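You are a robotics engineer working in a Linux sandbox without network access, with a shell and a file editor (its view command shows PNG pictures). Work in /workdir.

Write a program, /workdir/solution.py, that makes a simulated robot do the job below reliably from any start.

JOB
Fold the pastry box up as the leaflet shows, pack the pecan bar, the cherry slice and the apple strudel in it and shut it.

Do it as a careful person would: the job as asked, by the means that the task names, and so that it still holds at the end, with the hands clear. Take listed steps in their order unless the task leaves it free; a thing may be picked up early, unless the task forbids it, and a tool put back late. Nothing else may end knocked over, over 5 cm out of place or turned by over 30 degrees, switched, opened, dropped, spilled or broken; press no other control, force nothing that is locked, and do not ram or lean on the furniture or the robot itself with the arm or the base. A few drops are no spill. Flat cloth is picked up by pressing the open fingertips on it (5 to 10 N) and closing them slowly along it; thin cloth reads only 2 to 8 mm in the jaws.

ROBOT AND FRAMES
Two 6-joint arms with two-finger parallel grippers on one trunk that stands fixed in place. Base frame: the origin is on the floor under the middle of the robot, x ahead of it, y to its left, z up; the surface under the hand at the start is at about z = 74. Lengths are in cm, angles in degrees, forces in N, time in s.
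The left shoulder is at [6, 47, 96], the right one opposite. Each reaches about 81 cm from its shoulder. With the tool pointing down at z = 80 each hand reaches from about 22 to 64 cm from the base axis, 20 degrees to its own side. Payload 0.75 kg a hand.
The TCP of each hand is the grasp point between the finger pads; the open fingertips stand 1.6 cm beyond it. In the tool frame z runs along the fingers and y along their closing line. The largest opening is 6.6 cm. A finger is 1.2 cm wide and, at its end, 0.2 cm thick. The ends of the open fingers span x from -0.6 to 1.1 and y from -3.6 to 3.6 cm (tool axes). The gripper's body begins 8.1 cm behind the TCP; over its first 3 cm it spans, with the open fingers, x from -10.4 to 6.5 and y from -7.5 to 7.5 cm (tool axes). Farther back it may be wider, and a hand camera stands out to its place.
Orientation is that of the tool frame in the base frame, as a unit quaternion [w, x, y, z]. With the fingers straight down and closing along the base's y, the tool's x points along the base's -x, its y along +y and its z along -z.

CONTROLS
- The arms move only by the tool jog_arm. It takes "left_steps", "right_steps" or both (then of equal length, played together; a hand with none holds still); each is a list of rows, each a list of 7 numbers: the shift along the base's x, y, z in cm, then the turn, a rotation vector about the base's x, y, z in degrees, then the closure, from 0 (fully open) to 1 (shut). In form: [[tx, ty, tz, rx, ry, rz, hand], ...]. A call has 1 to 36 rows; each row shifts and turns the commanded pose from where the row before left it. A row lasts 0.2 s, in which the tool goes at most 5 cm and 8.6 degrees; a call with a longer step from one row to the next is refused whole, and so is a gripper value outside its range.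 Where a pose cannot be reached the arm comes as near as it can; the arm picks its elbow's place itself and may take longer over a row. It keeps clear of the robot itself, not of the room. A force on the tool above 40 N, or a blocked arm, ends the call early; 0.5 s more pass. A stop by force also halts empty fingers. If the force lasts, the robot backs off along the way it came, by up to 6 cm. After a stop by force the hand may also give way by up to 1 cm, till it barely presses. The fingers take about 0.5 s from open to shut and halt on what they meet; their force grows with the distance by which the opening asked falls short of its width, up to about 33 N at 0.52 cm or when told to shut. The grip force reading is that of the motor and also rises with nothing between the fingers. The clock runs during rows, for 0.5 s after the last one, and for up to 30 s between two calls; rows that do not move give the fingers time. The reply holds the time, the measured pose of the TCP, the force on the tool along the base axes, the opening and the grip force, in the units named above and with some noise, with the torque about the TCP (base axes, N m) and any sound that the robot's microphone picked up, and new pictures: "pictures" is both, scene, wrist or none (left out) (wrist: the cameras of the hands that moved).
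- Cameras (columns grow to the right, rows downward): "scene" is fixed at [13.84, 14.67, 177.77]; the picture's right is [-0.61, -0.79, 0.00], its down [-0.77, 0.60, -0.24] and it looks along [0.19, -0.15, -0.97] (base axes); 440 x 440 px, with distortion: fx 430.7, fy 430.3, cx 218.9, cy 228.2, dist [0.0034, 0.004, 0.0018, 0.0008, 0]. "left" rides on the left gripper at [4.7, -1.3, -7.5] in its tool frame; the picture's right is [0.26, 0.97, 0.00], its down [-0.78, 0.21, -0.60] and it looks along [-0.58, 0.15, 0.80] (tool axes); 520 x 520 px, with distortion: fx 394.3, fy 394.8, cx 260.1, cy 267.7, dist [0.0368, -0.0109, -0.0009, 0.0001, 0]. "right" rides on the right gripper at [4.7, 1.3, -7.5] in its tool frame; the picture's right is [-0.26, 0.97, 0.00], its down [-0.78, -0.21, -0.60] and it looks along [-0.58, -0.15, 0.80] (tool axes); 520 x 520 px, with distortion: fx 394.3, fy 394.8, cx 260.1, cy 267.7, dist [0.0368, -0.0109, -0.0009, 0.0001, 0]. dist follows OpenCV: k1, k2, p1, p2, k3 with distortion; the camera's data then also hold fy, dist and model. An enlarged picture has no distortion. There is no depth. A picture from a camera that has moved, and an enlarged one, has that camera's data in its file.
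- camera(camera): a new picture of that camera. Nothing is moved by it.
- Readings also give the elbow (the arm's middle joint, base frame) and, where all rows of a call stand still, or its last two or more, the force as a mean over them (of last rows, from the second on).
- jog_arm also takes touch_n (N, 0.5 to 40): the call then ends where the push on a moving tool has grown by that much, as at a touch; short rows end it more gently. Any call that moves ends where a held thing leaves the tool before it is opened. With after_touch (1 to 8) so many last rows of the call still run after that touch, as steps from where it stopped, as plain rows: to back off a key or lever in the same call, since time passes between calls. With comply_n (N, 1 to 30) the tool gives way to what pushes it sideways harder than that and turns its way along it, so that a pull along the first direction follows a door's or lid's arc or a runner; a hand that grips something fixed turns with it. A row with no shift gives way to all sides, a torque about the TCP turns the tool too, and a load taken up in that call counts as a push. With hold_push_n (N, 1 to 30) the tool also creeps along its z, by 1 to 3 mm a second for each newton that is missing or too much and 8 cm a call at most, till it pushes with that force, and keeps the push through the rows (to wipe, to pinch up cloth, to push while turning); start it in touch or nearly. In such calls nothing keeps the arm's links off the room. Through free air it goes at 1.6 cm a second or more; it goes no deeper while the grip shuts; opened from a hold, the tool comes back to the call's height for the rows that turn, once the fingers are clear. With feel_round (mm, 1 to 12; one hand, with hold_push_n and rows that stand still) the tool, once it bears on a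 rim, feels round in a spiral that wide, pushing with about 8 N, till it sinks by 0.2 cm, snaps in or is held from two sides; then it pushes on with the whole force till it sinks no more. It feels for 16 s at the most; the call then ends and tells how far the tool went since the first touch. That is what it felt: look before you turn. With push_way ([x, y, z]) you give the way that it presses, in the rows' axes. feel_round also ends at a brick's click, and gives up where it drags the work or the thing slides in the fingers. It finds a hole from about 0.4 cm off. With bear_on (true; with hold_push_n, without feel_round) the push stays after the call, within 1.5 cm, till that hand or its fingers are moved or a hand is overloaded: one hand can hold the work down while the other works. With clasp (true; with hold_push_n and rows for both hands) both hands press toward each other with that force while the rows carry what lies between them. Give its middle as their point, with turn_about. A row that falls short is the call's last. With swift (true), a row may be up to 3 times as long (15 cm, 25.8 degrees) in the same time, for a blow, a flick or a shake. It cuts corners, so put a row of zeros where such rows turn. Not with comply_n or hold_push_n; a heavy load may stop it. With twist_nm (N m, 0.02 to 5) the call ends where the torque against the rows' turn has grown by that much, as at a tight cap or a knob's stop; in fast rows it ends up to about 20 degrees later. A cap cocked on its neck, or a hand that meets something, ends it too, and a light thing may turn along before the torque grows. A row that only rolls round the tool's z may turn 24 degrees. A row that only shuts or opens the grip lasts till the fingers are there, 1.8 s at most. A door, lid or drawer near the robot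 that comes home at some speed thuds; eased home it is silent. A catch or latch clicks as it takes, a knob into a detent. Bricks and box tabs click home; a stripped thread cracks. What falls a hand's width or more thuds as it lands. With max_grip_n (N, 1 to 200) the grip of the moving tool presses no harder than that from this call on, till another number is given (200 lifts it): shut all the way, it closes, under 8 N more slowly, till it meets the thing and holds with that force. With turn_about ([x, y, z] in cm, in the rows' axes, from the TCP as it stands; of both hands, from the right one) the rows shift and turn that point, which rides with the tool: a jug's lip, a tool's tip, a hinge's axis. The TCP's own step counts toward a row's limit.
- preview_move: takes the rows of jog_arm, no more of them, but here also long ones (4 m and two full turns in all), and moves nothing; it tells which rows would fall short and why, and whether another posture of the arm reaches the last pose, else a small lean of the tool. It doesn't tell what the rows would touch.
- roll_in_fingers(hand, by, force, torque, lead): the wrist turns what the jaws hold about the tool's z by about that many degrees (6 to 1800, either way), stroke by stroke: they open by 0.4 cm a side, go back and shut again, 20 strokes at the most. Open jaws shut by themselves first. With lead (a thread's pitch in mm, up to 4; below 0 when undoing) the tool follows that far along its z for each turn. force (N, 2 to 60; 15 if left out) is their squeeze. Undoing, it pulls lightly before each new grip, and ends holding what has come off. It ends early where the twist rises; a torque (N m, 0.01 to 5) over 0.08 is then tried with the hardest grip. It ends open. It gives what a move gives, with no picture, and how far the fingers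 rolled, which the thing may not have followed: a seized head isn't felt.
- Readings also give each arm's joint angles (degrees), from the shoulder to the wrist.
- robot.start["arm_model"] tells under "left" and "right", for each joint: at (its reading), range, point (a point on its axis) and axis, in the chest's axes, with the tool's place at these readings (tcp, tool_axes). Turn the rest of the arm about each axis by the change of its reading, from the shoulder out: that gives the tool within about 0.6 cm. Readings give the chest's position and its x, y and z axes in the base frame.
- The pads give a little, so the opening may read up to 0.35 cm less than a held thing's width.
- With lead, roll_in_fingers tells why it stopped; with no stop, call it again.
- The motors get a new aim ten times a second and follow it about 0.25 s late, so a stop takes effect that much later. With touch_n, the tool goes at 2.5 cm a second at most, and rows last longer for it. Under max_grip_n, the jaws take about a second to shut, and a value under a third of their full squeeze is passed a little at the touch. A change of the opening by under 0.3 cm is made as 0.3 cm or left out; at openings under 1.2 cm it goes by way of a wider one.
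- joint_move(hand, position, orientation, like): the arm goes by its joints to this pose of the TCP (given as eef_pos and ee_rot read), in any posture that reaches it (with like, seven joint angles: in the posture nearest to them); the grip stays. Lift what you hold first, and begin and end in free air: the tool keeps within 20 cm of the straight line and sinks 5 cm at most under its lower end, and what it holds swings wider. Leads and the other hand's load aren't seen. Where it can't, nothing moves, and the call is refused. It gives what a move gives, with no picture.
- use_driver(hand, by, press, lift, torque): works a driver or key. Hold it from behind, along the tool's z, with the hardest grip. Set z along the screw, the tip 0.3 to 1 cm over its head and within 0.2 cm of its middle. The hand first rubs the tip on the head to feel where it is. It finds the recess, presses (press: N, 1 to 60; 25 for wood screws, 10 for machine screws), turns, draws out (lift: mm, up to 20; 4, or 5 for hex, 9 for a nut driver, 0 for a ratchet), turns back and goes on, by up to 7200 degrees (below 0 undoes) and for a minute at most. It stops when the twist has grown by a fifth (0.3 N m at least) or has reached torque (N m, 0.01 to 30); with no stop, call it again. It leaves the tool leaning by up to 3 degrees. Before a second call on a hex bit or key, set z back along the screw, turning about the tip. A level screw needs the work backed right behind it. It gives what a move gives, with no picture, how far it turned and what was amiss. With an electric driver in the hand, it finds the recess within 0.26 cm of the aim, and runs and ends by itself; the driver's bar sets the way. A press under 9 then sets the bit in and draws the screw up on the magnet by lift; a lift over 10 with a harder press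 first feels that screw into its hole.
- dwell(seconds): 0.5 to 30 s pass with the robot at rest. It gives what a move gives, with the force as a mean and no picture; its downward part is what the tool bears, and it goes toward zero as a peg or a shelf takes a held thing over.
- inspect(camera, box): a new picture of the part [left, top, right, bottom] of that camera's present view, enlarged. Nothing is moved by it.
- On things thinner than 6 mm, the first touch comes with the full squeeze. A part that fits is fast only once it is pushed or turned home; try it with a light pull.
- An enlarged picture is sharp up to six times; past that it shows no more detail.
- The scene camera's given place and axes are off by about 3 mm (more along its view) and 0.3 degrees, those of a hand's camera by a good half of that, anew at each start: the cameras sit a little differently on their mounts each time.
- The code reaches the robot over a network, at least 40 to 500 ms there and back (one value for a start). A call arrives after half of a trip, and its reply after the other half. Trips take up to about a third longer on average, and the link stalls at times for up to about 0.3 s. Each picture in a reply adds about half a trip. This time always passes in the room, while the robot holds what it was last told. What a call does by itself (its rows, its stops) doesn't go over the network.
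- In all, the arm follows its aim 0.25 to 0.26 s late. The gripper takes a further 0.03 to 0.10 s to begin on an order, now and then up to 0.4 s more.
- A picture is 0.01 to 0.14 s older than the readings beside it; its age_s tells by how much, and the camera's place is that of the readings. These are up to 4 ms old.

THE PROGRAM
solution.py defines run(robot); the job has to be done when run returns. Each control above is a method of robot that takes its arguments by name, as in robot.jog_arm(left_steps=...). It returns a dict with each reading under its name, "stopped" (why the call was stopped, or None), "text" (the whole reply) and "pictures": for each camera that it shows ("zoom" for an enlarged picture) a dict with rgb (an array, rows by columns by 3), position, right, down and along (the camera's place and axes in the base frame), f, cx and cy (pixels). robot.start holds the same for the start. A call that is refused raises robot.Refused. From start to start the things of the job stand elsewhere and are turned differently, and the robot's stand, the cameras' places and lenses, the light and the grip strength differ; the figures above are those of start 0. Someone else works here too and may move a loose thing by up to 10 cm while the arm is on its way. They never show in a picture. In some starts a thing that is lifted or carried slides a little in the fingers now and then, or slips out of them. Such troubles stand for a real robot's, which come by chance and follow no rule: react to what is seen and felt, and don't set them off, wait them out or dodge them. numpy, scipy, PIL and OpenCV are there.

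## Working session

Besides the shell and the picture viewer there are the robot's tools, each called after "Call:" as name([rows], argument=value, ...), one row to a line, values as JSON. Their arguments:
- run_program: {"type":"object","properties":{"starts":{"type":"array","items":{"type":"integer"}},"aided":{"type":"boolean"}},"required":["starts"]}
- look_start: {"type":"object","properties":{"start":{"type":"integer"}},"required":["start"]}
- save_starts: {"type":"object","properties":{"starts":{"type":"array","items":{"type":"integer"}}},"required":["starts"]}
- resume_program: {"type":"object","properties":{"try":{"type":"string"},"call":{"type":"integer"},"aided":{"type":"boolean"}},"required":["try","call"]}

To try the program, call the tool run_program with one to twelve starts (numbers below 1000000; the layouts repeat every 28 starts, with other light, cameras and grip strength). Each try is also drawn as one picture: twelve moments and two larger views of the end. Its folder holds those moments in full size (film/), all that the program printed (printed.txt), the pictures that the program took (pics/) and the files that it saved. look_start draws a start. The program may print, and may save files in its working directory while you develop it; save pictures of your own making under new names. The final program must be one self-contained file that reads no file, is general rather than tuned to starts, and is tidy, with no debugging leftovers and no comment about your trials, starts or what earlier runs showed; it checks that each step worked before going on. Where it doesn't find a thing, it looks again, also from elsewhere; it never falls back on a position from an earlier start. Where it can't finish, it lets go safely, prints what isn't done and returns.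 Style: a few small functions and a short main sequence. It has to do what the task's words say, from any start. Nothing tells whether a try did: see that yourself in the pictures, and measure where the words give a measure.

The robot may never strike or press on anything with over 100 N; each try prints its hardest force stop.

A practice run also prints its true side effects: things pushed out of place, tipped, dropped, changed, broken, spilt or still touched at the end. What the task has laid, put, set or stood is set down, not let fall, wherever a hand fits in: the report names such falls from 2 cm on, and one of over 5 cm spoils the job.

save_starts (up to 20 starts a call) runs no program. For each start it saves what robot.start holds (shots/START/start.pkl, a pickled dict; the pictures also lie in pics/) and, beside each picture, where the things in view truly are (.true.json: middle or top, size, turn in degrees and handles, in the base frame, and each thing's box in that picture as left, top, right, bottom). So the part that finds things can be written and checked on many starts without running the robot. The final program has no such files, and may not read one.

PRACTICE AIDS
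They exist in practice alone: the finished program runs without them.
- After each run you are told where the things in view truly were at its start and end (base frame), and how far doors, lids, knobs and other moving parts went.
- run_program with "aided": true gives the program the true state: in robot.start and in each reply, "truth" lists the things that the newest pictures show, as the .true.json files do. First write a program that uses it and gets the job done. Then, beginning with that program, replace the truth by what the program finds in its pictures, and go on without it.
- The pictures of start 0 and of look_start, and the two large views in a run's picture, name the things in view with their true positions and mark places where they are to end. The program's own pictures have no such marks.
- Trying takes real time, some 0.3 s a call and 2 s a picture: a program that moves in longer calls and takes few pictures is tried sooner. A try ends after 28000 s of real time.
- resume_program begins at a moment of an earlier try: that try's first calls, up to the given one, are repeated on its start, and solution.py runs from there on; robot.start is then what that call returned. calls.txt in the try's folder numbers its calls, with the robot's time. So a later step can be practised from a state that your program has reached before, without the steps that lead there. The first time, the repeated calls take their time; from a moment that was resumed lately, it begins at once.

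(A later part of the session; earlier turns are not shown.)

Call:
run_program(starts=[112,113,114,115,116,117,118,119,120,121,122,123])

```text
start 112: the program ran to its end; ended at 1564 s after 907 calls; force stops 0; side effects: none; picture: runs/101_start112/film.png
truly, at the start (base frame, cm): pastry box middle [35.0, 13.6, 74.1], turned 14.0 degrees; pecan bar middle [49.4, -17.7, 75.6], turned -166.0 degrees; pastry box inside top [35.0, 13.8, 74.3], turned 14.0 degrees; cherry slice middle [42.3, -19.5, 75.5], turned -166.0 degrees; apple strudel middle [35.1, -21.3, 75.8], turned -168.0 degrees; pastry box right side middle [45.4, 16.2, 74.1], turned to 0.0 degrees (shut 90.0, open 0.0); pastry box back wall middle [32.3, 24.4, 74.1], turned to -0.0 degrees (shut 90.0, open 0.0); pastry box right back ear middle [42.6, 27.0, 74.1], turned to 0.0 degrees (shut 90.0, open 0.0); baking tray middle [42.3, -19.5, 74.5], turned -166.0 degrees; pastry box front wall middle [37.7, 2.8, 74.1], turned to -0.0 degrees (shut 90.0, open 0.0); pastry box left side middle [24.7, 11.0, 74.1], turned to 0.0 degrees (shut 90.0, open 0.0); pastry box right front ear middle [48.1, 5.1, 74.1], turned to -0.0 degrees (shut 90.0, open 0.0); pastry box wall top middle [38.4, 0.3, 74.1], turned to -0.0 degrees (shut 90.0, open 0.0); pastry box left back ear middle [22.0, 21.8, 74.1], turned to 0.0 degrees (shut 90.0, open 0.0); pastry box inner wall middle [39.0, -2.2, 74.1], turned to -0.0 degrees (shut 90.0, open 0.0); pastry box lid middle [29.7, 34.8, 74.1], turned to 0.0 degrees (shut 90.0, open 0.0)
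truly, at the end (base frame, cm): pastry box middle [42.7, 1.6, 74.1], turned -1.0 degrees; pastry box inside top [42.7, 1.8, 74.3], turned -1.0 degrees; baking tray middle [42.3, -19.5, 74.5], turned -166.0 degrees; pastry box left back ear middle [37.0, 10.1, 76.4], turned to 96.2 degrees (shut 90.0, open 0.0); pastry box back wall middle [42.9, 10.5, 76.4], turned to 90.7 degrees (shut 90.0, open 0.0); pastry box wall top middle [42.4, -7.0, 78.7], turned to 87.1 degrees (shut 90.0, open 0.0); pastry box front wall middle [42.4, -7.3, 76.4], turned to 89.4 degrees (shut 90.0, open 0.0); pastry box inner wall middle [42.5, -6.6, 76.5], turned to 92.0 degrees (shut 90.0, open 0.0); pastry box left lid wing middle [34.6, 2.1, 76.6], turned to 87.6 degrees (shut 90.0, open 0.0); pastry box left side middle [34.2, 1.9, 76.4], turned to 89.6 degrees (shut 90.0, open 0.0); pastry box lid middle [42.7, 2.1, 78.3], turned to 91.5 degrees (shut 90.0, open 0.0)
truly, parts that move: pastry box right side turns from 90 (shut) to 0 (open) degrees: 0 at the start, 0 to 132.4 on the way, 89.6 at the end; pastry box back wall turns from 90 (shut) to 0 (open) degrees: -0 at the start, -1.5 to 91.1 on the way, 90.7 at the end; pastry box right back ear turns from 90 (shut) to 0 (open) degrees: 0 at the start, -1.3 to 172 on the way, 96.1 at the end; pastry box front wall turns from 90 (shut) to 0 (open) degrees: -0 at the start, -0.1 to 92.1 on the way, 89.4 at the end; pastry box left side turns from 90 (shut) to 0 (open) degrees: 0 at the start, 0 to 127.4 on the way, 89.6 at the end; pastry box right front ear turns from 90 (shut) to 0 (open) degrees: -0 at the start, -1.3 to 172 on the way, 89.6 at the end; pastry box wall top turns from 90 (shut) to 0 (open) degrees: -0 at the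 start, -0 to 87.6 on the way, 87.1 at the end; pastry box left back ear turns from 90 (shut) to 0 (open) degrees: 0 at the start, 0 to 172 on the way, 96.2 at the end
The box is folded, packed and shut.

start 113: the program ran to its end; ended at 1670 s after 814 calls; force stops 0; side effects: pecan bar was let fall 4 cm into its place; picture: runs/101_start113/film.png
truly, at the start (base frame, cm): pastry box middle [47.7, 18.9, 74.1], turned 6.0 degrees; pecan bar middle [64.5, -15.1, 75.6], turned -179.0 degrees; pastry box inside top [47.7, 19.1, 74.3], turned 6.0 degrees; cherry slice middle [57.1, -15.3, 75.5], turned -179.0 degrees; apple strudel middle [49.7, -15.6, 75.8], turned 179.0 degrees; pastry box left side middle [37.1, 17.8, 74.1], turned to 0.0 degrees (shut 90.0, open 0.0); pastry box left front ear middle [38.3, 6.4, 74.1], turned to -0.0 degrees (shut 90.0, open 0.0); pastry box front wall middle [48.9, 7.8, 74.1], turned to -0.0 degrees (shut 90.0, open 0.0); pastry box wall top middle [49.1, 5.2, 74.1], turned to -0.0 degrees (shut 90.0, open 0.0); pastry box left back ear middle [36.0, 28.8, 74.1], turned to 0.0 degrees (shut 90.0, open 0.0); pastry box inner wall middle [49.4, 2.7, 74.1], turned to -0.0 degrees (shut 90.0, open 0.0); pastry box back wall middle [46.5, 30.0, 74.1], turned to -0.0 degrees (shut 90.0, open 0.0); pastry box right front ear middle [59.5, 8.7, 74.1], turned to -0.0 degrees (shut 90.0, open 0.0); pastry box right side middle [58.3, 20.0, 74.1], turned to 0.0 degrees (shut 90.0, open 0.0); pastry box left lid wing middle [35.7, 39.9, 74.1], turned to 0.0 degrees (shut 90.0, open 0.0); pastry box right back ear middle [57.1, 31.1, 74.1], turned to 0.0 degrees (shut 90.0, open 0.0)
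truly, at the end (base frame, cm): pastry box middle [40.9, 3.3, 74.1], turned -6.0 degrees; pastry box inside top [40.9, 3.5, 74.3], turned -6.0 degrees; pastry box back wall middle [41.8, 12.1, 76.4], turned to 90.9 degrees (shut 90.0, open 0.0); pastry box wall top middle [40.1, -5.3, 78.7], turned to 86.0 degrees (shut 90.0, open 0.0); pastry box left lid wing middle [33.0, 4.3, 76.6], turned to 87.6 degrees (shut 90.0, open 0.0); pastry box left side middle [32.6, 4.1, 76.4], turned to 89.7 degrees (shut 90.0, open 0.0); pastry box lid middle [41.0, 3.7, 78.3], turned to 91.4 degrees (shut 90.0, open 0.0); pastry box front wall middle [40.1, -5.6, 76.4], turned to 89.4 degrees (shut 90.0, open 0.0); pastry box inner wall middle [40.1, -4.9, 76.5], turned to 93.0 degrees (shut 90.0, open 0.0); pastry box lid flap middle [40.2, -4.5, 76.2], turned to 90.6 degrees (shut 90.0, open 0.0); baking tray middle [57.1, -15.3, 74.5], turned -178.0 degrees; pastry box right lid wing middle [48.9, 2.7, 76.6], turned to 87.6 degrees (shut 90.0, open 0.0); pastry box right side middle [49.3, 2.5, 76.4], turned to 89.7 degrees (shut 90.0, open 0.0)
truly, parts that move: pastry box left side turns from 90 (shut) to 0 (open) degrees: 0 at the start, 0 to 135.5 on the way, 89.7 at the end; pastry box left front ear turns from 90 (shut) to 0 (open) degrees: -0 at the start, -2.2 to 172 on the way, 89.6 at the end; pastry box front wall turns from 90 (shut) to 0 (open) degrees: -0 at the start, -0.1 to 92.2 on the way, 89.4 at the end; pastry box wall top turns from 90 (shut) to 0 (open) degrees: -0 at the start, -0 to 87.4 on the way, 86 at the end; pastry box left back ear turns from 90 (shut) to 0 (open) degrees: 0 at the start, -2.2 to 172 on the way, 99.7 at the end; pastry box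 inner wall turns from 90 (shut) to 0 (open) degrees: -0 at the start, -0.1 to 122.4 on the way, 93 at the end; pastry box back wall turns from 90 (shut) to 0 (open) degrees: -0 at the start, -1.5 to 91.4 on the way, 90.9 at the end; pastry box right front ear turns from 90 (shut) to 0 (open) degrees: -0 at the start, -5.3 to 172 on the way, 89.6 at the end
The box is folded, packed and shut.

start 114: the program ran to its end; ended at 1517 s after 867 calls; force stops 0; side effects: none; picture: runs/101_start114/film.png
truly, at the start (base frame, cm): pastry box middle [39.3, 11.8, 74.1], turned -11.0 degrees; pecan bar middle [43.8, -25.0, 75.6], turned 165.0 degrees; pastry box inside top [39.3, 11.9, 74.3], turned -11.0 degrees; cherry slice middle [36.6, -23.2, 75.5], turned 165.0 degrees; apple strudel middle [29.5, -21.4, 75.8], turned 163.0 degrees; baking tray middle [36.6, -23.2, 74.5], turned 166.0 degrees; pastry box front wall middle [37.2, 0.8, 74.1], turned to -0.0 degrees (shut 90.0, open 0.0); pastry box wall top middle [36.7, -1.7, 74.1], turned to -0.0 degrees (shut 90.0, open 0.0); pastry box left front ear middle [26.7, 2.6, 74.1], turned to -0.0 degrees (shut 90.0, open 0.0); pastry box left side middle [28.8, 13.8, 74.1], turned to 0.0 degrees (shut 90.0, open 0.0); pastry box inner wall middle [36.2, -4.2, 74.1], turned to -0.0 degrees (shut 90.0, open 0.0); pastry box right front ear middle [47.6, -1.5, 74.1], turned to -0.0 degrees (shut 90.0, open 0.0); pastry box right side middle [49.8, 9.7, 74.1], turned to 0.0 degrees (shut 90.0, open 0.0); pastry box back wall middle [41.4, 22.7, 74.1], turned to -0.0 degrees (shut 90.0, open 0.0); pastry box left back ear middle [31.0, 24.7, 74.1], turned to 0.0 degrees (shut 90.0, open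 0.0); pastry box right back ear middle [51.9, 20.7, 74.1], turned to 0.0 degrees (shut 90.0, open 0.0)
truly, at the end (base frame, cm): pastry box middle [40.4, 3.2, 74.1], turned 1.0 degrees; pastry box inside top [40.4, 3.3, 74.3], turned 1.0 degrees; baking tray middle [36.6, -23.2, 74.5], turned 166.0 degrees; pastry box back wall middle [40.2, 12.0, 76.4], turned to 90.7 degrees (shut 90.0, open 0.0); pastry box wall top middle [40.6, -5.4, 78.7], turned to 85.2 degrees (shut 90.0, open 0.0); pastry box front wall middle [40.6, -5.8, 76.4], turned to 89.4 degrees (shut 90.0, open 0.0); pastry box inner wall middle [40.6, -5.1, 76.5], turned to 93.8 degrees (shut 90.0, open 0.0); pastry box lid middle [40.4, 3.6, 78.3], turned to 91.6 degrees (shut 90.0, open 0.0); pastry box left lid wing middle [32.4, 3.2, 76.6], turned to 87.6 degrees (shut 90.0, open 0.0); pastry box left side middle [32.0, 3.0, 76.4], turned to 89.5 degrees (shut 90.0, open 0.0); pastry box lid flap middle [40.6, -4.6, 76.2], turned to 93.1 degrees (shut 90.0, open 0.0); pastry box right lid wing middle [48.4, 3.5, 76.6], turned to 87.6 degrees (shut 90.0, open 0.0); pastry box right side middle [48.8, 3.3, 76.4], turned to 89.5 degrees (shut 90.0, open 0.0)
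truly, parts that move: pastry box front wall turns from 90 (shut) to 0 (open) degrees: -0 at the start, -0.1 to 93.8 on the way, 89.4 at the end; pastry box wall top turns from 90 (shut) to 0 (open) degrees: -0 at the start, -0 to 86.3 on the way, 85.2 at the end; pastry box left front ear turns from 90 (shut) to 0 (open) degrees: -0 at the start, -0.1 to 172 on the way, 89.6 at the end; pastry box left side turns from 90 (shut) to 0 (open) degrees: 0 at the start, 0 to 134 on the way, 89.5 at the end; pastry box inner wall turns from 90 (shut) to 0 (open) degrees: -0 at the start, -0 to 123.3 on the way, 93.8 at the end; pastry box right front ear turns from 90 (shut) to 0 (open) degrees: -0 at the start, -2.8 to 172 on the way, 89.6 at the end; pastry box right side turns from 90 (shut) to 0 (open) degrees: 0 at the start, 0 to 135.9 on the way, 89.5 at the end; pastry box back wall turns from 90 (shut) to 0 (open) degrees: -0 at the start, -1.6 to 90.8 on the way, 90.7 at the end
The box is folded, packed and shut.

start 115: the program ran to its end; ended at 2021 s after 991 calls; force stops 0; side effects: bake box roll is still touched; picture: runs/101_start115/film.png
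truly, at the start (base frame, cm): pastry box middle [40.9, 9.1, 74.1], turned -43.0 degrees; pecan bar middle [57.4, -26.8, 75.6], turned -139.0 degrees; pastry box inside top [41.0, 9.2, 74.3], turned -43.0 degrees; cherry slice middle [51.9, -31.7, 75.5], turned -139.0 degrees; apple strudel middle [46.3, -36.6, 75.8], turned -141.0 degrees; pastry box front wall middle [33.3, 1.0, 74.1], turned to -0.0 degrees (shut 90.0, open 0.0); pastry box wall top middle [31.5, -0.9, 74.1], turned to -0.0 degrees (shut 90.0, open 0.0); pastry box inner wall middle [29.7, -2.8, 74.1], turned to -0.0 degrees (shut 90.0, open 0.0); pastry box right front ear middle [40.8, -6.5, 74.1], turned to -0.0 degrees (shut 90.0, open 0.0); pastry box left front ear middle [25.3, 8.1, 74.1], turned to -0.0 degrees (shut 90.0, open 0.0); pastry box right side middle [48.7, 1.8, 74.1], turned to 0.0 degrees (shut 90.0, open 0.0); pastry box left side middle [33.2, 16.4, 74.1], turned to 0.0 degrees (shut 90.0, open 0.0); baking tray middle [51.9, -31.7, 74.5], turned -138.0 degrees; pastry box back wall middle [48.6, 17.2, 74.1], turned to -0.0 degrees (shut 90.0, open 0.0); pastry box right back ear middle [56.3, 9.9, 74.1], turned to 0.0 degrees (shut 90.0, open 0.0); pastry box left back ear middle [40.8, 24.5, 74.1], turned to 0.0 degrees (shut 90.0, open 0.0)
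truly, at the end (base frame, cm): pastry box middle [29.8, -39.8, 91.2], turned -1.0 degrees; pecan bar middle [31.8, -37.3, 86.1], turned 0.0 degrees; pastry box inside top [29.8, -39.7, 91.0], turned -1.0 degrees; cherry slice middle [29.5, -25.6, 76.6], turned 178.0 degrees; apple strudel middle [25.6, -37.7, 87.1], turned -178.0 degrees; pastry box wall top middle [29.8, -36.3, 100.2], turned to 72.5 degrees (shut 90.0, open 0.0); pastry box inner wall middle [29.8, -38.3, 99.6], turned to 106.2 degrees (shut 90.0, open 0.0); pastry box front wall middle [29.8, -38.6, 100.3], turned to 89.6 degrees (shut 90.0, open 0.0); pastry box right side middle [38.3, -37.7, 91.5], turned to 88.3 degrees (shut 90.0, open 0.0); pastry box left side middle [21.4, -37.4, 91.4], turned to 89.1 degrees (shut 90.0, open 0.0); pastry box right back ear middle [36.0, -36.5, 82.2], turned to 71.8 degrees (shut 90.0, open 0.0); pastry box left back ear middle [24.0, -36.4, 82.2], turned to 75.4 degrees (shut 90.0, open 0.0); pastry box back wall middle [29.9, -38.0, 80.2], turned to 13.8 degrees (shut 90.0, open 0.0); pastry box left lid wing middle [22.0, -28.2, 77.7], turned to 86.2 degrees (shut 90.0, open 0.0); pastry box right lid wing middle [38.7, -28.5, 77.7], turned to 67.0 degrees (shut 90.0, open 0.0); pastry box lid middle [30.1, -29.0, 76.1], turned to 55.9 degrees (shut 90.0, open 0.0)
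truly, parts that move: pastry box front wall turns from 90 (shut) to 0 (open) degrees: -0 at the start, -0.1 to 91.6 on the way, 89.6 at the end; pastry box wall top turns from 90 (shut) to 0 (open) degrees: -0 at the start, -0 to 90.7 on the way, 72.5 at the end; pastry box inner wall turns from 90 (shut) to 0 (open) degrees: -0 at the start, -0 to 121.6 on the way, 106.2 at the end; pastry box right front ear turns from 90 (shut) to 0 (open) degrees: -0 at the start, -0 to 172 on the way, 89.9 at the end; pastry box left front ear turns from 90 (shut) to 0 (open) degrees: -0 at the start, -1.3 to 172 on the way, 89.6 at the end; pastry box right side turns from 90 (shut) to 0 (open) degrees: 0 at the start, 0 to 133.9 on the way, 88.3 at the end; pastry box left side turns from 90 (shut) to 0 (open) degrees: 0 at the start, 0 to 134.8 on the way, 89.1 at the end; pastry box back wall turns from 90 (shut) to 0 (open) degrees: -0 at the start, -1.6 to 90.9 on the way, 13.8 at the end
Stopped, since the box was lost from sight. Not done: shutting the lid.

start 116: the program ran to its end; ended at 1933 s after 921 calls; force stops 0; side effects: none; picture: runs/101_start116/film.png
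truly, at the start (base frame, cm): pastry box middle [31.2, 8.5, 74.1], turned -6.0 degrees; pecan bar middle [42.4, -25.1, 75.6], turned 4.0 degrees; pastry box inside top [31.2, 8.7, 74.3], turned -6.0 degrees; cherry slice middle [49.8, -24.6, 75.5], turned 4.0 degrees; apple strudel middle [57.2, -24.0, 75.8], turned 2.0 degrees; baking tray middle [49.8, -24.6, 74.5], turned 4.0 degrees; pastry box left side middle [20.6, 9.6, 74.1], turned to 0.0 degrees (shut 90.0, open 0.0); pastry box front wall middle [30.1, -2.6, 74.1], turned to -0.0 degrees (shut 90.0, open 0.0); pastry box wall top middle [29.8, -5.2, 74.1], turned to -0.0 degrees (shut 90.0, open 0.0); pastry box left front ear middle [19.5, -1.8, 74.1], turned to -0.0 degrees (shut 90.0, open 0.0); pastry box back wall middle [32.4, 19.6, 74.1], turned to -0.0 degrees (shut 90.0, open 0.0); pastry box right side middle [41.8, 7.4, 74.1], turned to 0.0 degrees (shut 90.0, open 0.0); pastry box inner wall middle [29.6, -7.7, 74.1], turned to -0.0 degrees (shut 90.0, open 0.0); pastry box left back ear middle [21.8, 20.6, 74.1], turned to 0.0 degrees (shut 90.0, open 0.0); pastry box right front ear middle [40.7, -4.0, 74.1], turned to -0.0 degrees (shut 90.0, open 0.0); pastry box right back ear middle [43.0, 18.5, 74.1], turned to 0.0 degrees (shut 90.0, open 0.0)
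truly, at the end (base frame, cm): pastry box inside top [41.0, 3.4, 74.3], turned 10.0 degrees; baking tray middle [49.8, -24.6, 74.5], turned 4.0 degrees; pastry box back wall middle [39.5, 11.9, 76.4], turned to 90.7 degrees (shut 90.0, open 0.0); pastry box wall top middle [42.5, -5.3, 78.7], turned to 86.7 degrees (shut 90.0, open 0.0); pastry box front wall middle [42.6, -5.6, 76.4], turned to 89.4 degrees (shut 90.0, open 0.0); pastry box lid middle [41.0, 3.6, 78.3], turned to 91.6 degrees (shut 90.0, open 0.0); pastry box inner wall middle [42.5, -4.9, 76.5], turned to 92.4 degrees (shut 90.0, open 0.0); pastry box lid flap middle [42.4, -4.5, 76.2], turned to 91.8 degrees (shut 90.0, open 0.0); pastry box left lid wing middle [33.1, 2.0, 76.6], turned to 87.6 degrees (shut 90.0, open 0.0); pastry box left side middle [32.7, 1.7, 76.4], turned to 89.5 degrees (shut 90.0, open 0.0); pastry box right lid wing middle [48.9, 4.8, 76.6], turned to 87.6 degrees (shut 90.0, open 0.0); pastry box right side middle [49.3, 4.7, 76.4], turned to 89.5 degrees (shut 90.0, open 0.0)
truly, parts that move: pastry box left side turns from 90 (shut) to 0 (open) degrees: 0 at the start, 0 to 129.1 on the way, 89.5 at the end; pastry box front wall turns from 90 (shut) to 0 (open) degrees: -0 at the start, -0.1 to 92.7 on the way, 89.4 at the end; pastry box wall top turns from 90 (shut) to 0 (open) degrees: -0 at the start, -0 to 88.1 on the way, 86.7 at the end; pastry box left front ear turns from 90 (shut) to 0 (open) degrees: -0 at the start, -1.2 to 172 on the way, 89.6 at the end; pastry box back wall turns from 90 (shut) to 0 (open) degrees: -0 at the start, -1.5 to 91.1 on the way, 90.7 at the end; pastry box right side turns from 90 (shut) to 0 (open) degrees: 0 at the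 start, 0 to 131.6 on the way, 89.5 at the end; pastry box inner wall turns from 90 (shut) to 0 (open) degrees: -0 at the start, -0 to 122.8 on the way, 92.4 at the end; pastry box left back ear turns from 90 (shut) to 0 (open) degrees: 0 at the start, -1.2 to 172 on the way, 94.3 at the end
The box is folded, packed and shut.

start 117: the program ran to its end; ended at 1239 s after 579 calls; force stops 0; side effects: none; picture: runs/101_start117/film.png
truly, at the start (base frame, cm): pastry box middle [41.4, 11.9, 74.1], turned -32.0 degrees; pecan bar middle [54.4, -28.5, 75.6], turned -166.0 degrees; pastry box inside top [41.5, 12.0, 74.3], turned -32.0 degrees; cherry slice middle [47.3, -30.4, 75.5], turned -166.0 degrees; apple strudel middle [40.1, -32.3, 75.8], turned -168.0 degrees; baking tray middle [47.3, -30.4, 74.5], turned -165.0 degrees; pastry box inner wall middle [32.8, -2.0, 74.1], turned to -0.0 degrees (shut 90.0, open 0.0); pastry box wall top middle [34.2, 0.2, 74.1], turned to -0.0 degrees (shut 90.0, open 0.0); pastry box front wall middle [35.5, 2.4, 74.1], turned to -0.0 degrees (shut 90.0, open 0.0); pastry box left front ear middle [26.3, 7.8, 74.1], turned to -0.0 degrees (shut 90.0, open 0.0); pastry box right front ear middle [44.5, -3.4, 74.1], turned to -0.0 degrees (shut 90.0, open 0.0); pastry box left side middle [32.3, 17.5, 74.1], turned to 0.0 degrees (shut 90.0, open 0.0); pastry box right side middle [50.5, 6.3, 74.1], turned to 0.0 degrees (shut 90.0, open 0.0); pastry box back wall middle [47.3, 21.4, 74.1], turned to -0.0 degrees (shut 90.0, open 0.0); pastry box left back ear middle [38.2, 26.9, 74.1], turned to 0.0 degrees (shut 90.0, open 0.0); pastry box right back ear middle [56.3, 15.8, 74.1], turned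 to 0.0 degrees (shut 90.0, open 0.0)
truly, at the end (base frame, cm): pastry box middle [38.9, 15.1, 74.2], turned -7.0 degrees; pecan bar middle [54.4, -28.5, 75.6], turned -166.0 degrees; pastry box inside top [38.9, 15.2, 74.3], turned -7.0 degrees; cherry slice middle [47.3, -30.4, 75.5], turned -166.0 degrees; apple strudel middle [40.1, -32.3, 75.8], turned -168.0 degrees; pastry box left back ear middle [33.2, 24.2, 77.1], turned to 94.8 degrees (shut 90.0, open 0.0); pastry box left lid wing middle [32.0, 38.2, 74.2], turned to 0.0 degrees (shut 90.0, open 0.0); pastry box lid middle [41.6, 36.7, 74.1], turned to -0.0 degrees (shut 90.0, open 0.0); pastry box back wall middle [40.3, 26.2, 74.2], turned to -0.0 degrees (shut 90.0, open 0.0); pastry box left side middle [29.8, 16.2, 76.3], turned to 70.0 degrees (shut 90.0, open 0.0); pastry box right back ear middle [46.5, 22.5, 77.0], turned to 94.6 degrees (shut 90.0, open 0.0); baking tray middle [47.3, -30.4, 74.5], turned -165.0 degrees; pastry box lid flap middle [42.9, 46.8, 74.1], turned to 0.0 degrees (shut 90.0, open 0.0); pastry box right lid wing middle [51.3, 35.8, 74.2], turned to 0.1 degrees (shut 90.0, open 0.0); pastry box left front ear middle [31.4, 7.6, 77.2], turned to 94.8 degrees (shut 90.0, open 0.0); pastry box right side middle [47.9, 13.9, 76.3], turned to 73.3 degrees (shut 90.0, open 0.0)
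truly, parts that move: pastry box inner wall turns from 90 (shut) to 0 (open) degrees: -0 at the start, -0.1 to 98.4 on the way, 56.1 at the end; pastry box wall top turns from 90 (shut) to 0 (open) degrees: -0 at the start, -0 to 14.6 on the way, 1.2 at the end; pastry box front wall turns from 90 (shut) to 0 (open) degrees: -0 at the start, -0.1 to 37.8 on the way, 16.6 at the end; pastry box left front ear turns from 90 (shut) to 0 (open) degrees: -0 at the start, -0.3 to 172 on the way, 94.8 at the end; pastry box right front ear turns from 90 (shut) to 0 (open) degrees: -0 at the start, -0.2 to 172 on the way, 94.1 at the end; pastry box left side turns from 90 (shut) to 0 (open) degrees: 0 at the start, 0 to 129.2 on the way, 70 at the end; pastry box right side turns from 90 (shut) to 0 (open) degrees: 0 at the start, 0 to 131.1 on the way, 73.3 at the end; pastry box back wall turns from 90 (shut) to 0 (open) degrees: -0 at the start, -0.3 to 0.2 on the way, -0 at the end
Stopped, since the front wall does not come up. Not done: locking the front wall; folding the lid's flap and wings; packing the pastries; shutting the lid.

start 118: the program ran to its end; ended at 1894 s after 924 calls; force stops 2, the hardest at 44 N; side effects: none; picture: runs/101_start118/film.png
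truly, at the start (base frame, cm): pastry box middle [31.8, 20.1, 74.1], turned 21.0 degrees; pecan bar middle [31.6, -18.7, 75.6], turned 11.0 degrees; pastry box inside top [31.8, 20.3, 74.3], turned 21.0 degrees; cherry slice middle [38.9, -17.2, 75.5], turned 11.0 degrees; apple strudel middle [46.1, -15.7, 75.8], turned 9.0 degrees; pastry box right side middle [41.8, 23.9, 74.1], turned to 0.0 degrees (shut 90.0, open 0.0); pastry box right front ear middle [45.8, 13.2, 74.1], turned to -0.0 degrees (shut 90.0, open 0.0); pastry box right back ear middle [37.8, 34.3, 74.1], turned to 0.0 degrees (shut 90.0, open 0.0); pastry box front wall middle [35.8, 9.7, 74.1], turned to -0.0 degrees (shut 90.0, open 0.0); pastry box wall top middle [36.7, 7.2, 74.1], turned to -0.0 degrees (shut 90.0, open 0.0); pastry box back wall middle [27.8, 30.6, 74.1], turned to -0.0 degrees (shut 90.0, open 0.0); pastry box inner wall middle [37.6, 4.9, 74.1], turned to -0.0 degrees (shut 90.0, open 0.0); baking tray middle [38.9, -17.2, 74.5], turned 12.0 degrees; box leaflet middle [70.6, 15.8, 87.3], turned -99.0 degrees; pastry box left side middle [21.9, 16.3, 74.1], turned to 0.0 degrees (shut 90.0, open 0.0); pastry box left front ear middle [25.9, 5.6, 74.1], turned to -0.0 degrees (shut 90.0, open 0.0)
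truly, at the end (base frame, cm): pastry box inside top [41.7, 3.0, 74.3], turned -1.0 degrees; baking tray middle [38.9, -17.2, 74.5], turned 12.0 degrees; pastry box back wall middle [41.8, 11.7, 76.4], turned to 90.7 degrees (shut 90.0, open 0.0); pastry box wall top middle [41.6, -5.8, 78.7], turned to 86.3 degrees (shut 90.0, open 0.0); pastry box front wall middle [41.6, -6.1, 76.4], turned to 89.4 degrees (shut 90.0, open 0.0); pastry box left lid wing middle [33.7, 3.1, 76.6], turned to 87.6 degrees (shut 90.0, open 0.0); pastry box inner wall middle [41.6, -5.4, 76.5], turned to 92.8 degrees (shut 90.0, open 0.0); pastry box left side middle [33.3, 2.9, 76.4], turned to 89.5 degrees (shut 90.0, open 0.0); pastry box lid middle [41.7, 3.3, 78.3], turned to 91.6 degrees (shut 90.0, open 0.0); pastry box right lid wing middle [49.7, 2.9, 76.6], turned to 87.6 degrees (shut 90.0, open 0.0)
truly, parts that move: pastry box right side turns from 90 (shut) to 0 (open) degrees: 0 at the start, 0 to 132.6 on the way, 89.5 at the end; pastry box right front ear turns from 90 (shut) to 0 (open) degrees: -0 at the start, -0.1 to 172 on the way, 89.6 at the end; pastry box right back ear turns from 90 (shut) to 0 (open) degrees: 0 at the start, 0 to 172 on the way, 94.3 at the end; pastry box front wall turns from 90 (shut) to 0 (open) degrees: -0 at the start, -0.1 to 93.5 on the way, 89.4 at the end; pastry box wall top turns from 90 (shut) to 0 (open) degrees: -0 at the start, -0 to 88 on the way, 86.3 at the end; pastry box back wall turns from 90 (shut) to 0 (open) degrees: -0 at the start, -1.5 to 91 on the way, 90.7 at the end; pastry box inner wall turns from 90 (shut) to 0 (open) degrees: -0 at the start, -0.1 to 122.5 on the way, 92.8 at the end; pastry box left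 side turns from 90 (shut) to 0 (open) degrees: 0 at the start, 0 to 135.2 on the way, 89.5 at the end
The box is folded, packed and shut.

start 119: the program ran to its end; ended at 1656 s after 909 calls; force stops 0; side effects: none; picture: runs/101_start119/film.png
truly, at the start (base frame, cm): pastry box middle [50.9, 16.6, 74.1], turned 3.0 degrees; pecan bar middle [55.7, -25.0, 75.6], turned 57.0 degrees; pastry box inside top [50.9, 16.8, 74.3], turned 3.0 degrees; cherry slice middle [59.7, -18.8, 75.5], turned 57.0 degrees; apple strudel middle [63.7, -12.6, 75.8], turned 55.0 degrees; pastry box left side middle [40.2, 15.9, 74.1], turned to 0.0 degrees (shut 90.0, open 0.0); pastry box left front ear middle [40.9, 4.5, 74.1], turned to -0.0 degrees (shut 90.0, open 0.0); pastry box left back ear middle [39.6, 27.0, 74.1], turned to 0.0 degrees (shut 90.0, open 0.0); pastry box front wall middle [51.6, 5.4, 74.1], turned to -0.0 degrees (shut 90.0, open 0.0); pastry box wall top middle [51.7, 2.8, 74.1], turned to -0.0 degrees (shut 90.0, open 0.0); pastry box back wall middle [50.2, 27.7, 74.1], turned to -0.0 degrees (shut 90.0, open 0.0); pastry box inner wall middle [51.9, 0.3, 74.1], turned to -0.0 degrees (shut 90.0, open 0.0); pastry box left lid wing middle [39.9, 38.1, 74.1], turned to 0.0 degrees (shut 90.0, open 0.0); pastry box right side middle [61.5, 17.2, 74.1], turned to 0.0 degrees (shut 90.0, open 0.0); pastry box lid middle [49.6, 38.4, 74.1], turned to 0.0 degrees (shut 90.0, open 0.0); pastry box right front ear middle [62.2, 5.8, 74.1], turned to -0.0 degrees (shut 90.0, open 0.0)
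truly, at the end (base frame, cm): pastry box inside top [41.3, 2.2, 74.3], turned 1.0 degrees; pastry box back wall middle [41.2, 10.9, 76.4], turned to 90.8 degrees (shut 90.0, open 0.0); pastry box wall top middle [41.5, -6.6, 78.7], turned to 87.1 degrees (shut 90.0, open 0.0); pastry box front wall middle [41.5, -6.9, 76.4], turned to 89.4 degrees (shut 90.0, open 0.0); pastry box inner wall middle [41.5, -6.2, 76.5], turned to 92.0 degrees (shut 90.0, open 0.0); pastry box lid flap middle [41.4, -5.7, 76.2], turned to 95.2 degrees (shut 90.0, open 0.0); pastry box left lid wing middle [33.3, 2.1, 76.6], turned to 87.6 degrees (shut 90.0, open 0.0); pastry box lid middle [41.3, 2.4, 78.3], turned to 91.5 degrees (shut 90.0, open 0.0); pastry box left side middle [32.9, 1.9, 76.4], turned to 89.7 degrees (shut 90.0, open 0.0); baking tray middle [59.8, -18.7, 74.5], turned 57.0 degrees; pastry box right lid wing middle [49.3, 2.3, 76.6], turned to 87.6 degrees (shut 90.0, open 0.0)
truly, parts that move: pastry box left side turns from 90 (shut) to 0 (open) degrees: 0 at the start, 0 to 134.9 on the way, 89.7 at the end; pastry box left front ear turns from 90 (shut) to 0 (open) degrees: -0 at the start, -1.3 to 172 on the way, 89.6 at the end; pastry box left back ear turns from 90 (shut) to 0 (open) degrees: 0 at the start, -1.3 to 172 on the way, 98.5 at the end; pastry box front wall turns from 90 (shut) to 0 (open) degrees: -0 at the start, -0.1 to 90.7 on the way, 89.4 at the end; pastry box wall top turns from 90 (shut) to 0 (open) degrees: -0 at the start, -0 to 88.7 on the way, 87.1 at the end; pastry box back wall turns from 90 (shut) to 0 (open) degrees: -0 at the start, -1.4 to 91 on the way, 90.8 at the end; pastry box inner wall turns from 90 (shut) to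 0 (open) degrees: -0 at the start, -0.1 to 127.5 on the way, 92 at the end; pastry box left lid wing turns from 90 (shut) to 0 (open) degrees: 0 at the start, 0 to 151.1 on the way, 87.6 at the end
The box is folded, packed and shut.

start 120: the program ran to its end; ended at 1770 s after 921 calls; force stops 0; side effects: none; picture: runs/101_start120/film.png
truly, at the start (base frame, cm): pastry box middle [46.2, 12.1, 74.1], turned 19.0 degrees; pecan bar middle [39.7, -28.5, 75.6], turned 127.0 degrees; pastry box inside top [46.1, 12.3, 74.3], turned 19.0 degrees; cherry slice middle [35.2, -22.7, 75.5], turned 127.0 degrees; apple strudel middle [30.6, -16.8, 75.8], turned 125.0 degrees; baking tray middle [35.2, -22.7, 74.5], turned 128.0 degrees; pastry box left front ear middle [39.8, -2.1, 74.1], turned to -0.0 degrees (shut 90.0, open 0.0); pastry box left side middle [36.1, 8.7, 74.1], turned to 0.0 degrees (shut 90.0, open 0.0); pastry box left back ear middle [32.5, 19.2, 74.1], turned to 0.0 degrees (shut 90.0, open 0.0); pastry box inner wall middle [51.5, -3.3, 74.1], turned to -0.0 degrees (shut 90.0, open 0.0); pastry box wall top middle [50.7, -0.9, 74.1], turned to -0.0 degrees (shut 90.0, open 0.0); pastry box front wall middle [49.8, 1.6, 74.1], turned to -0.0 degrees (shut 90.0, open 0.0); pastry box back wall middle [42.5, 22.7, 74.1], turned to -0.0 degrees (shut 90.0, open 0.0); pastry box left lid wing middle [29.8, 29.9, 74.1], turned to 0.0 degrees (shut 90.0, open 0.0); pastry box lid middle [39.1, 32.8, 74.1], turned to 0.0 degrees (shut 90.0, open 0.0); pastry box right side middle [56.3, 15.6, 74.1], turned to 0.0 degrees (shut 90.0, open 0.0)
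truly, at the end (base frame, cm): pastry box middle [41.2, 2.5, 74.1], turned -2.0 degrees; pastry box inside top [41.2, 2.7, 74.3], turned -2.0 degrees; baking tray middle [35.2, -22.7, 74.5], turned 128.0 degrees; pastry box left back ear middle [35.6, 11.0, 76.4], turned to 96.5 degrees (shut 90.0, open 0.0); pastry box back wall middle [41.5, 11.4, 76.4], turned to 90.8 degrees (shut 90.0, open 0.0); pastry box wall top middle [40.8, -6.1, 78.7], turned to 86.7 degrees (shut 90.0, open 0.0); pastry box front wall middle [40.8, -6.4, 76.4], turned to 89.4 degrees (shut 90.0, open 0.0); pastry box inner wall middle [40.9, -5.7, 76.5], turned to 92.4 degrees (shut 90.0, open 0.0); pastry box left lid wing middle [33.2, 3.0, 76.6], turned to 87.6 degrees (shut 90.0, open 0.0); pastry box left side middle [32.8, 2.8, 76.4], turned to 89.6 degrees (shut 90.0, open 0.0); pastry box lid middle [41.2, 3.0, 78.3], turned to 91.5 degrees (shut 90.0, open 0.0)
truly, parts that move: pastry box left front ear turns from 90 (shut) to 0 (open) degrees: -0 at the start, -1.3 to 172 on the way, 89.6 at the end; pastry box left side turns from 90 (shut) to 0 (open) degrees: 0 at the start, 0 to 129.5 on the way, 89.6 at the end; pastry box left back ear turns from 90 (shut) to 0 (open) degrees: 0 at the start, -1.3 to 172 on the way, 96.5 at the end; pastry box inner wall turns from 90 (shut) to 0 (open) degrees: -0 at the start, -0.1 to 128.3 on the way, 92.4 at the end; pastry box wall top turns from 90 (shut) to 0 (open) degrees: -0 at the start, -0 to 88.4 on the way, 86.7 at the end; pastry box front wall turns from 90 (shut) to 0 (open) degrees: -0 at the start, -0.1 to 94.1 on the way, 89.4 at the end; pastry box back wall turns from 90 (shut) to 0 (open) degrees: -0 at the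 start, -1.5 to 90.9 on the way, 90.8 at the end; pastry box left lid wing turns from 90 (shut) to 0 (open) degrees: 0 at the start, 0 to 150.9 on the way, 87.6 at the end
The box is folded, packed and shut.

start 121: the program ran to its end; ended at 1743 s after 886 calls; force stops 1, the hardest at 40 N; side effects: none; picture: runs/101_start121/film.png
truly, at the start (base frame, cm): pastry box middle [30.5, 15.8, 74.1], turned -11.0 degrees; pecan bar middle [39.5, -21.5, 75.6], turned -47.0 degrees; pastry box inside top [30.5, 16.0, 74.3], turned -11.0 degrees; cherry slice middle [44.6, -26.9, 75.5], turned -47.0 degrees; apple strudel middle [49.7, -32.2, 75.8], turned -49.0 degrees; baking tray middle [44.6, -26.9, 74.5], turned -46.0 degrees; pastry box front wall middle [28.4, 4.9, 74.1], turned to -0.0 degrees (shut 90.0, open 0.0); pastry box right side middle [41.0, 13.8, 74.1], turned to 0.0 degrees (shut 90.0, open 0.0); pastry box right front ear middle [38.8, 2.6, 74.1], turned to -0.0 degrees (shut 90.0, open 0.0); pastry box wall top middle [27.9, 2.3, 74.1], turned to -0.0 degrees (shut 90.0, open 0.0); pastry box inner wall middle [27.4, -0.2, 74.1], turned to -0.0 degrees (shut 90.0, open 0.0); pastry box left side middle [20.0, 17.8, 74.1], turned to 0.0 degrees (shut 90.0, open 0.0); pastry box back wall middle [32.6, 26.8, 74.1], turned to -0.0 degrees (shut 90.0, open 0.0); pastry box right back ear middle [43.0, 24.8, 74.1], turned to 0.0 degrees (shut 90.0, open 0.0); pastry box left back ear middle [22.1, 28.8, 74.1], turned to 0.0 degrees (shut 90.0, open 0.0); pastry box lid middle [34.6, 37.3, 74.1], turned to 0.0 degrees (shut 90.0, open 0.0)
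truly, at the end (base frame, cm): pastry box inside top [41.3, 2.8, 74.3], turned 1.0 degrees; baking tray middle [44.6, -26.9, 74.5], turned -46.0 degrees; pastry box back wall middle [41.1, 11.5, 76.4], turned to 90.7 degrees (shut 90.0, open 0.0); pastry box wall top middle [41.4, -5.9, 78.7], turned to 87.6 degrees (shut 90.0, open 0.0); pastry box front wall middle [41.4, -6.3, 76.4], turned to 89.3 degrees (shut 90.0, open 0.0); pastry box inner wall middle [41.4, -5.6, 76.5], turned to 91.4 degrees (shut 90.0, open 0.0); pastry box left lid wing middle [33.3, 2.7, 76.6], turned to 87.6 degrees (shut 90.0, open 0.0); pastry box lid middle [41.3, 3.1, 78.3], turned to 91.6 degrees (shut 90.0, open 0.0); pastry box left side middle [32.9, 2.5, 76.4], turned to 89.5 degrees (shut 90.0, open 0.0); pastry box right lid wing middle [49.3, 3.0, 76.6], turned to 87.6 degrees (shut 90.0, open 0.0); pastry box right side middle [49.7, 2.8, 76.4], turned to 89.5 degrees (shut 90.0, open 0.0)
truly, parts that move: pastry box front wall turns from 90 (shut) to 0 (open) degrees: -0 at the start, -0.1 to 93.6 on the way, 89.3 at the end; pastry box right side turns from 90 (shut) to 0 (open) degrees: 0 at the start, 0 to 132.3 on the way, 89.5 at the end; pastry box right front ear turns from 90 (shut) to 0 (open) degrees: -0 at the start, -1 to 172 on the way, 89.6 at the end; pastry box wall top turns from 90 (shut) to 0 (open) degrees: -0 at the start, -0 to 87.9 on the way, 87.6 at the end; pastry box inner wall turns from 90 (shut) to 0 (open) degrees: -0 at the start, -0.1 to 122 on the way, 91.4 at the end; pastry box left side turns from 90 (shut) to 0 (open) degrees: 0 at the start, 0 to 134.5 on the way, 89.5 at the end; pastry box back wall turns from 90 (shut) to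 0 (open) degrees: -0 at the start, -1.4 to 90.9 on the way, 90.7 at the end; pastry box right back ear turns from 90 (shut) to 0 (open) degrees: 0 at the start, -1 to 172 on the way, 93.8 at the end
The box is folded, packed and shut.

start 122: the program ran to its end; ended at 1561 s after 877 calls; force stops 0; side effects: none; picture: runs/101_start122/film.png
truly, at the start (base frame, cm): pastry box middle [43.9, -1.4, 74.1], turned -16.0 degrees; pecan bar middle [35.3, -30.3, 75.6], turned -25.0 degrees; pastry box inside top [43.9, -1.2, 74.3], turned -16.0 degrees; cherry slice middle [42.1, -33.3, 75.5], turned -25.0 degrees; apple strudel middle [48.8, -36.3, 75.8], turned -27.0 degrees; baking tray middle [42.1, -33.3, 74.5], turned -24.0 degrees; pastry box left side middle [33.6, 1.6, 74.1], turned to 0.0 degrees (shut 90.0, open 0.0); pastry box left front ear middle [30.4, -9.3, 74.1], turned to -0.0 degrees (shut 90.0, open 0.0); pastry box left back ear middle [36.8, 12.3, 74.1], turned to 0.0 degrees (shut 90.0, open 0.0); pastry box front wall middle [40.7, -12.1, 74.1], turned to -0.0 degrees (shut 90.0, open 0.0); pastry box wall top middle [40.0, -14.6, 74.1], turned to -0.0 degrees (shut 90.0, open 0.0); pastry box back wall middle [47.0, 9.3, 74.1], turned to -0.0 degrees (shut 90.0, open 0.0); pastry box inner wall middle [39.2, -17.0, 74.1], turned to -0.0 degrees (shut 90.0, open 0.0); pastry box left lid wing middle [40.8, 22.6, 74.1], turned to 0.0 degrees (shut 90.0, open 0.0); pastry box right side middle [54.1, -4.4, 74.1], turned to 0.0 degrees (shut 90.0, open 0.0); pastry box right front ear middle [50.8, -15.4, 74.1], turned to -0.0 degrees (shut 90.0, open 0.0)
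truly, at the end (base frame, cm): pastry box inside top [41.2, 2.2, 74.3], turned 2.0 degrees; baking tray middle [42.1, -33.3, 74.5], turned -24.0 degrees; pastry box back wall middle [41.0, 10.9, 76.4], turned to 90.7 degrees (shut 90.0, open 0.0); pastry box wall top middle [41.5, -6.6, 78.7], turned to 86.2 degrees (shut 90.0, open 0.0); pastry box front wall middle [41.5, -6.9, 76.4], turned to 89.4 degrees (shut 90.0, open 0.0); pastry box inner wall middle [41.5, -6.2, 76.5], turned to 92.9 degrees (shut 90.0, open 0.0); pastry box lid flap middle [41.5, -5.8, 76.2], turned to 90.7 degrees (shut 90.0, open 0.0); pastry box lid middle [41.2, 2.5, 78.3], turned to 91.5 degrees (shut 90.0, open 0.0); pastry box left lid wing middle [33.2, 2.0, 76.6], turned to 87.6 degrees (shut 90.0, open 0.0); pastry box left side middle [32.8, 1.8, 76.4], turned to 89.5 degrees (shut 90.0, open 0.0); pastry box right lid wing middle [49.2, 2.5, 76.6], turned to 87.6 degrees (shut 90.0, open 0.0)
truly, parts that move: pastry box left side turns from 90 (shut) to 0 (open) degrees: 0 at the start, 0 to 135.2 on the way, 89.5 at the end; pastry box left front ear turns from 90 (shut) to 0 (open) degrees: -0 at the start, -1.7 to 172 on the way, 89.6 at the end; pastry box left back ear turns from 90 (shut) to 0 (open) degrees: 0 at the start, -1.7 to 172 on the way, 95.5 at the end; pastry box front wall turns from 90 (shut) to 0 (open) degrees: -0 at the start, -0.1 to 90.6 on the way, 89.4 at the end; pastry box wall top turns from 90 (shut) to 0 (open) degrees: -0 at the start, -0 to 87.8 on the way, 86.2 at the end; pastry box back wall turns from 90 (shut) to 0 (open) degrees: -0 at the start, -1.5 to 91.1 on the way, 90.7 at the end; pastry box inner wall turns from 90 (shut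) to 0 (open) degrees: -0 at the start, -0 to 127.4 on the way, 92.9 at the end; pastry box left lid wing turns from 90 (shut) to 0 (open) degrees: 0 at the start, 0 to 157.5 on the way, 87.6 at the end
The box is folded, packed and shut.

start 123: the program ran to its end; ended at 1871 s after 923 calls; force stops 0; side effects: none; picture: runs/101_start123/film.png
truly, at the start (base frame, cm): pastry box middle [35.3, 18.9, 74.1], turned -12.0 degrees; pecan bar middle [39.3, -21.8, 75.6], turned -163.0 degrees; pastry box inside top [35.3, 19.0, 74.3], turned -12.0 degrees; cherry slice middle [32.3, -24.1, 75.5], turned -162.0 degrees; apple strudel middle [25.2, -26.4, 75.8], turned -165.0 degrees; pastry box front wall middle [32.9, 7.9, 74.1], turned to -0.0 degrees (shut 90.0, open 0.0); pastry box wall top middle [32.3, 5.4, 74.1], turned to -0.0 degrees (shut 90.0, open 0.0); pastry box inner wall middle [31.8, 2.9, 74.1], turned to -0.0 degrees (shut 90.0, open 0.0); pastry box right front ear middle [43.2, 5.4, 74.1], turned to -0.0 degrees (shut 90.0, open 0.0); pastry box left front ear middle [22.4, 10.0, 74.1], turned to -0.0 degrees (shut 90.0, open 0.0); pastry box right side middle [45.7, 16.5, 74.1], turned to 0.0 degrees (shut 90.0, open 0.0); pastry box left side middle [24.9, 21.2, 74.1], turned to 0.0 degrees (shut 90.0, open 0.0); pastry box back wall middle [37.7, 29.8, 74.1], turned to -0.0 degrees (shut 90.0, open 0.0); pastry box right back ear middle [48.1, 27.4, 74.1], turned to 0.0 degrees (shut 90.0, open 0.0); pastry box left back ear middle [27.3, 32.0, 74.1], turned to 0.0 degrees (shut 90.0, open 0.0); baking tray middle [32.3, -24.1, 74.5], turned -162.0 degrees
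truly, at the end (base frame, cm): pastry box inside top [39.9, 2.6, 74.3], turned 7.0 degrees; baking tray middle [32.3, -24.1, 74.5], turned -162.0 degrees; pastry box back wall middle [38.9, 11.2, 76.4], turned to 90.7 degrees (shut 90.0, open 0.0); pastry box wall top middle [40.9, -6.2, 78.7], turned to 87.1 degrees (shut 90.0, open 0.0); pastry box front wall middle [40.9, -6.5, 76.4], turned to 89.4 degrees (shut 90.0, open 0.0); pastry box inner wall middle [40.8, -5.8, 76.5], turned to 91.9 degrees (shut 90.0, open 0.0); pastry box lid middle [39.9, 2.8, 78.3], turned to 91.6 degrees (shut 90.0, open 0.0); pastry box lid flap middle [40.8, -5.4, 76.2], turned to 91.1 degrees (shut 90.0, open 0.0); pastry box left lid wing middle [31.9, 1.7, 76.6], turned to 87.6 degrees (shut 90.0, open 0.0); pastry box left side middle [31.5, 1.4, 76.4], turned to 89.5 degrees (shut 90.0, open 0.0); pastry box right lid wing middle [47.8, 3.5, 76.6], turned to 87.6 degrees (shut 90.0, open 0.0); pastry box right side middle [48.3, 3.4, 76.4], turned to 89.5 degrees (shut 90.0, open 0.0)
truly, parts that move: pastry box front wall turns from 90 (shut) to 0 (open) degrees: -0 at the start, -0.1 to 90.7 on the way, 89.4 at the end; pastry box wall top turns from 90 (shut) to 0 (open) degrees: -0 at the start, -0.4 to 88.3 on the way, 87.1 at the end; pastry box inner wall turns from 90 (shut) to 0 (open) degrees: -0 at the start, -0 to 129.7 on the way, 91.9 at the end; pastry box right front ear turns from 90 (shut) to 0 (open) degrees: -0 at the start, -0.1 to 172 on the way, 89.6 at the end; pastry box left front ear turns from 90 (shut) to 0 (open) degrees: -0 at the start, -1.1 to 172 on the way, 89.6 at the end; pastry box right side turns from 90 (shut) to 0 (open) degrees: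 0 at the start, 0 to 134.1 on the way, 89.5 at the end; pastry box left side turns from 90 (shut) to 0 (open) degrees: 0 at the start, 0 to 129 on the way, 89.5 at the end; pastry box back wall turns from 90 (shut) to 0 (open) degrees: -0 at the start, -1.4 to 91 on the way, 90.7 at the end
The box is folded, packed and shut.
```

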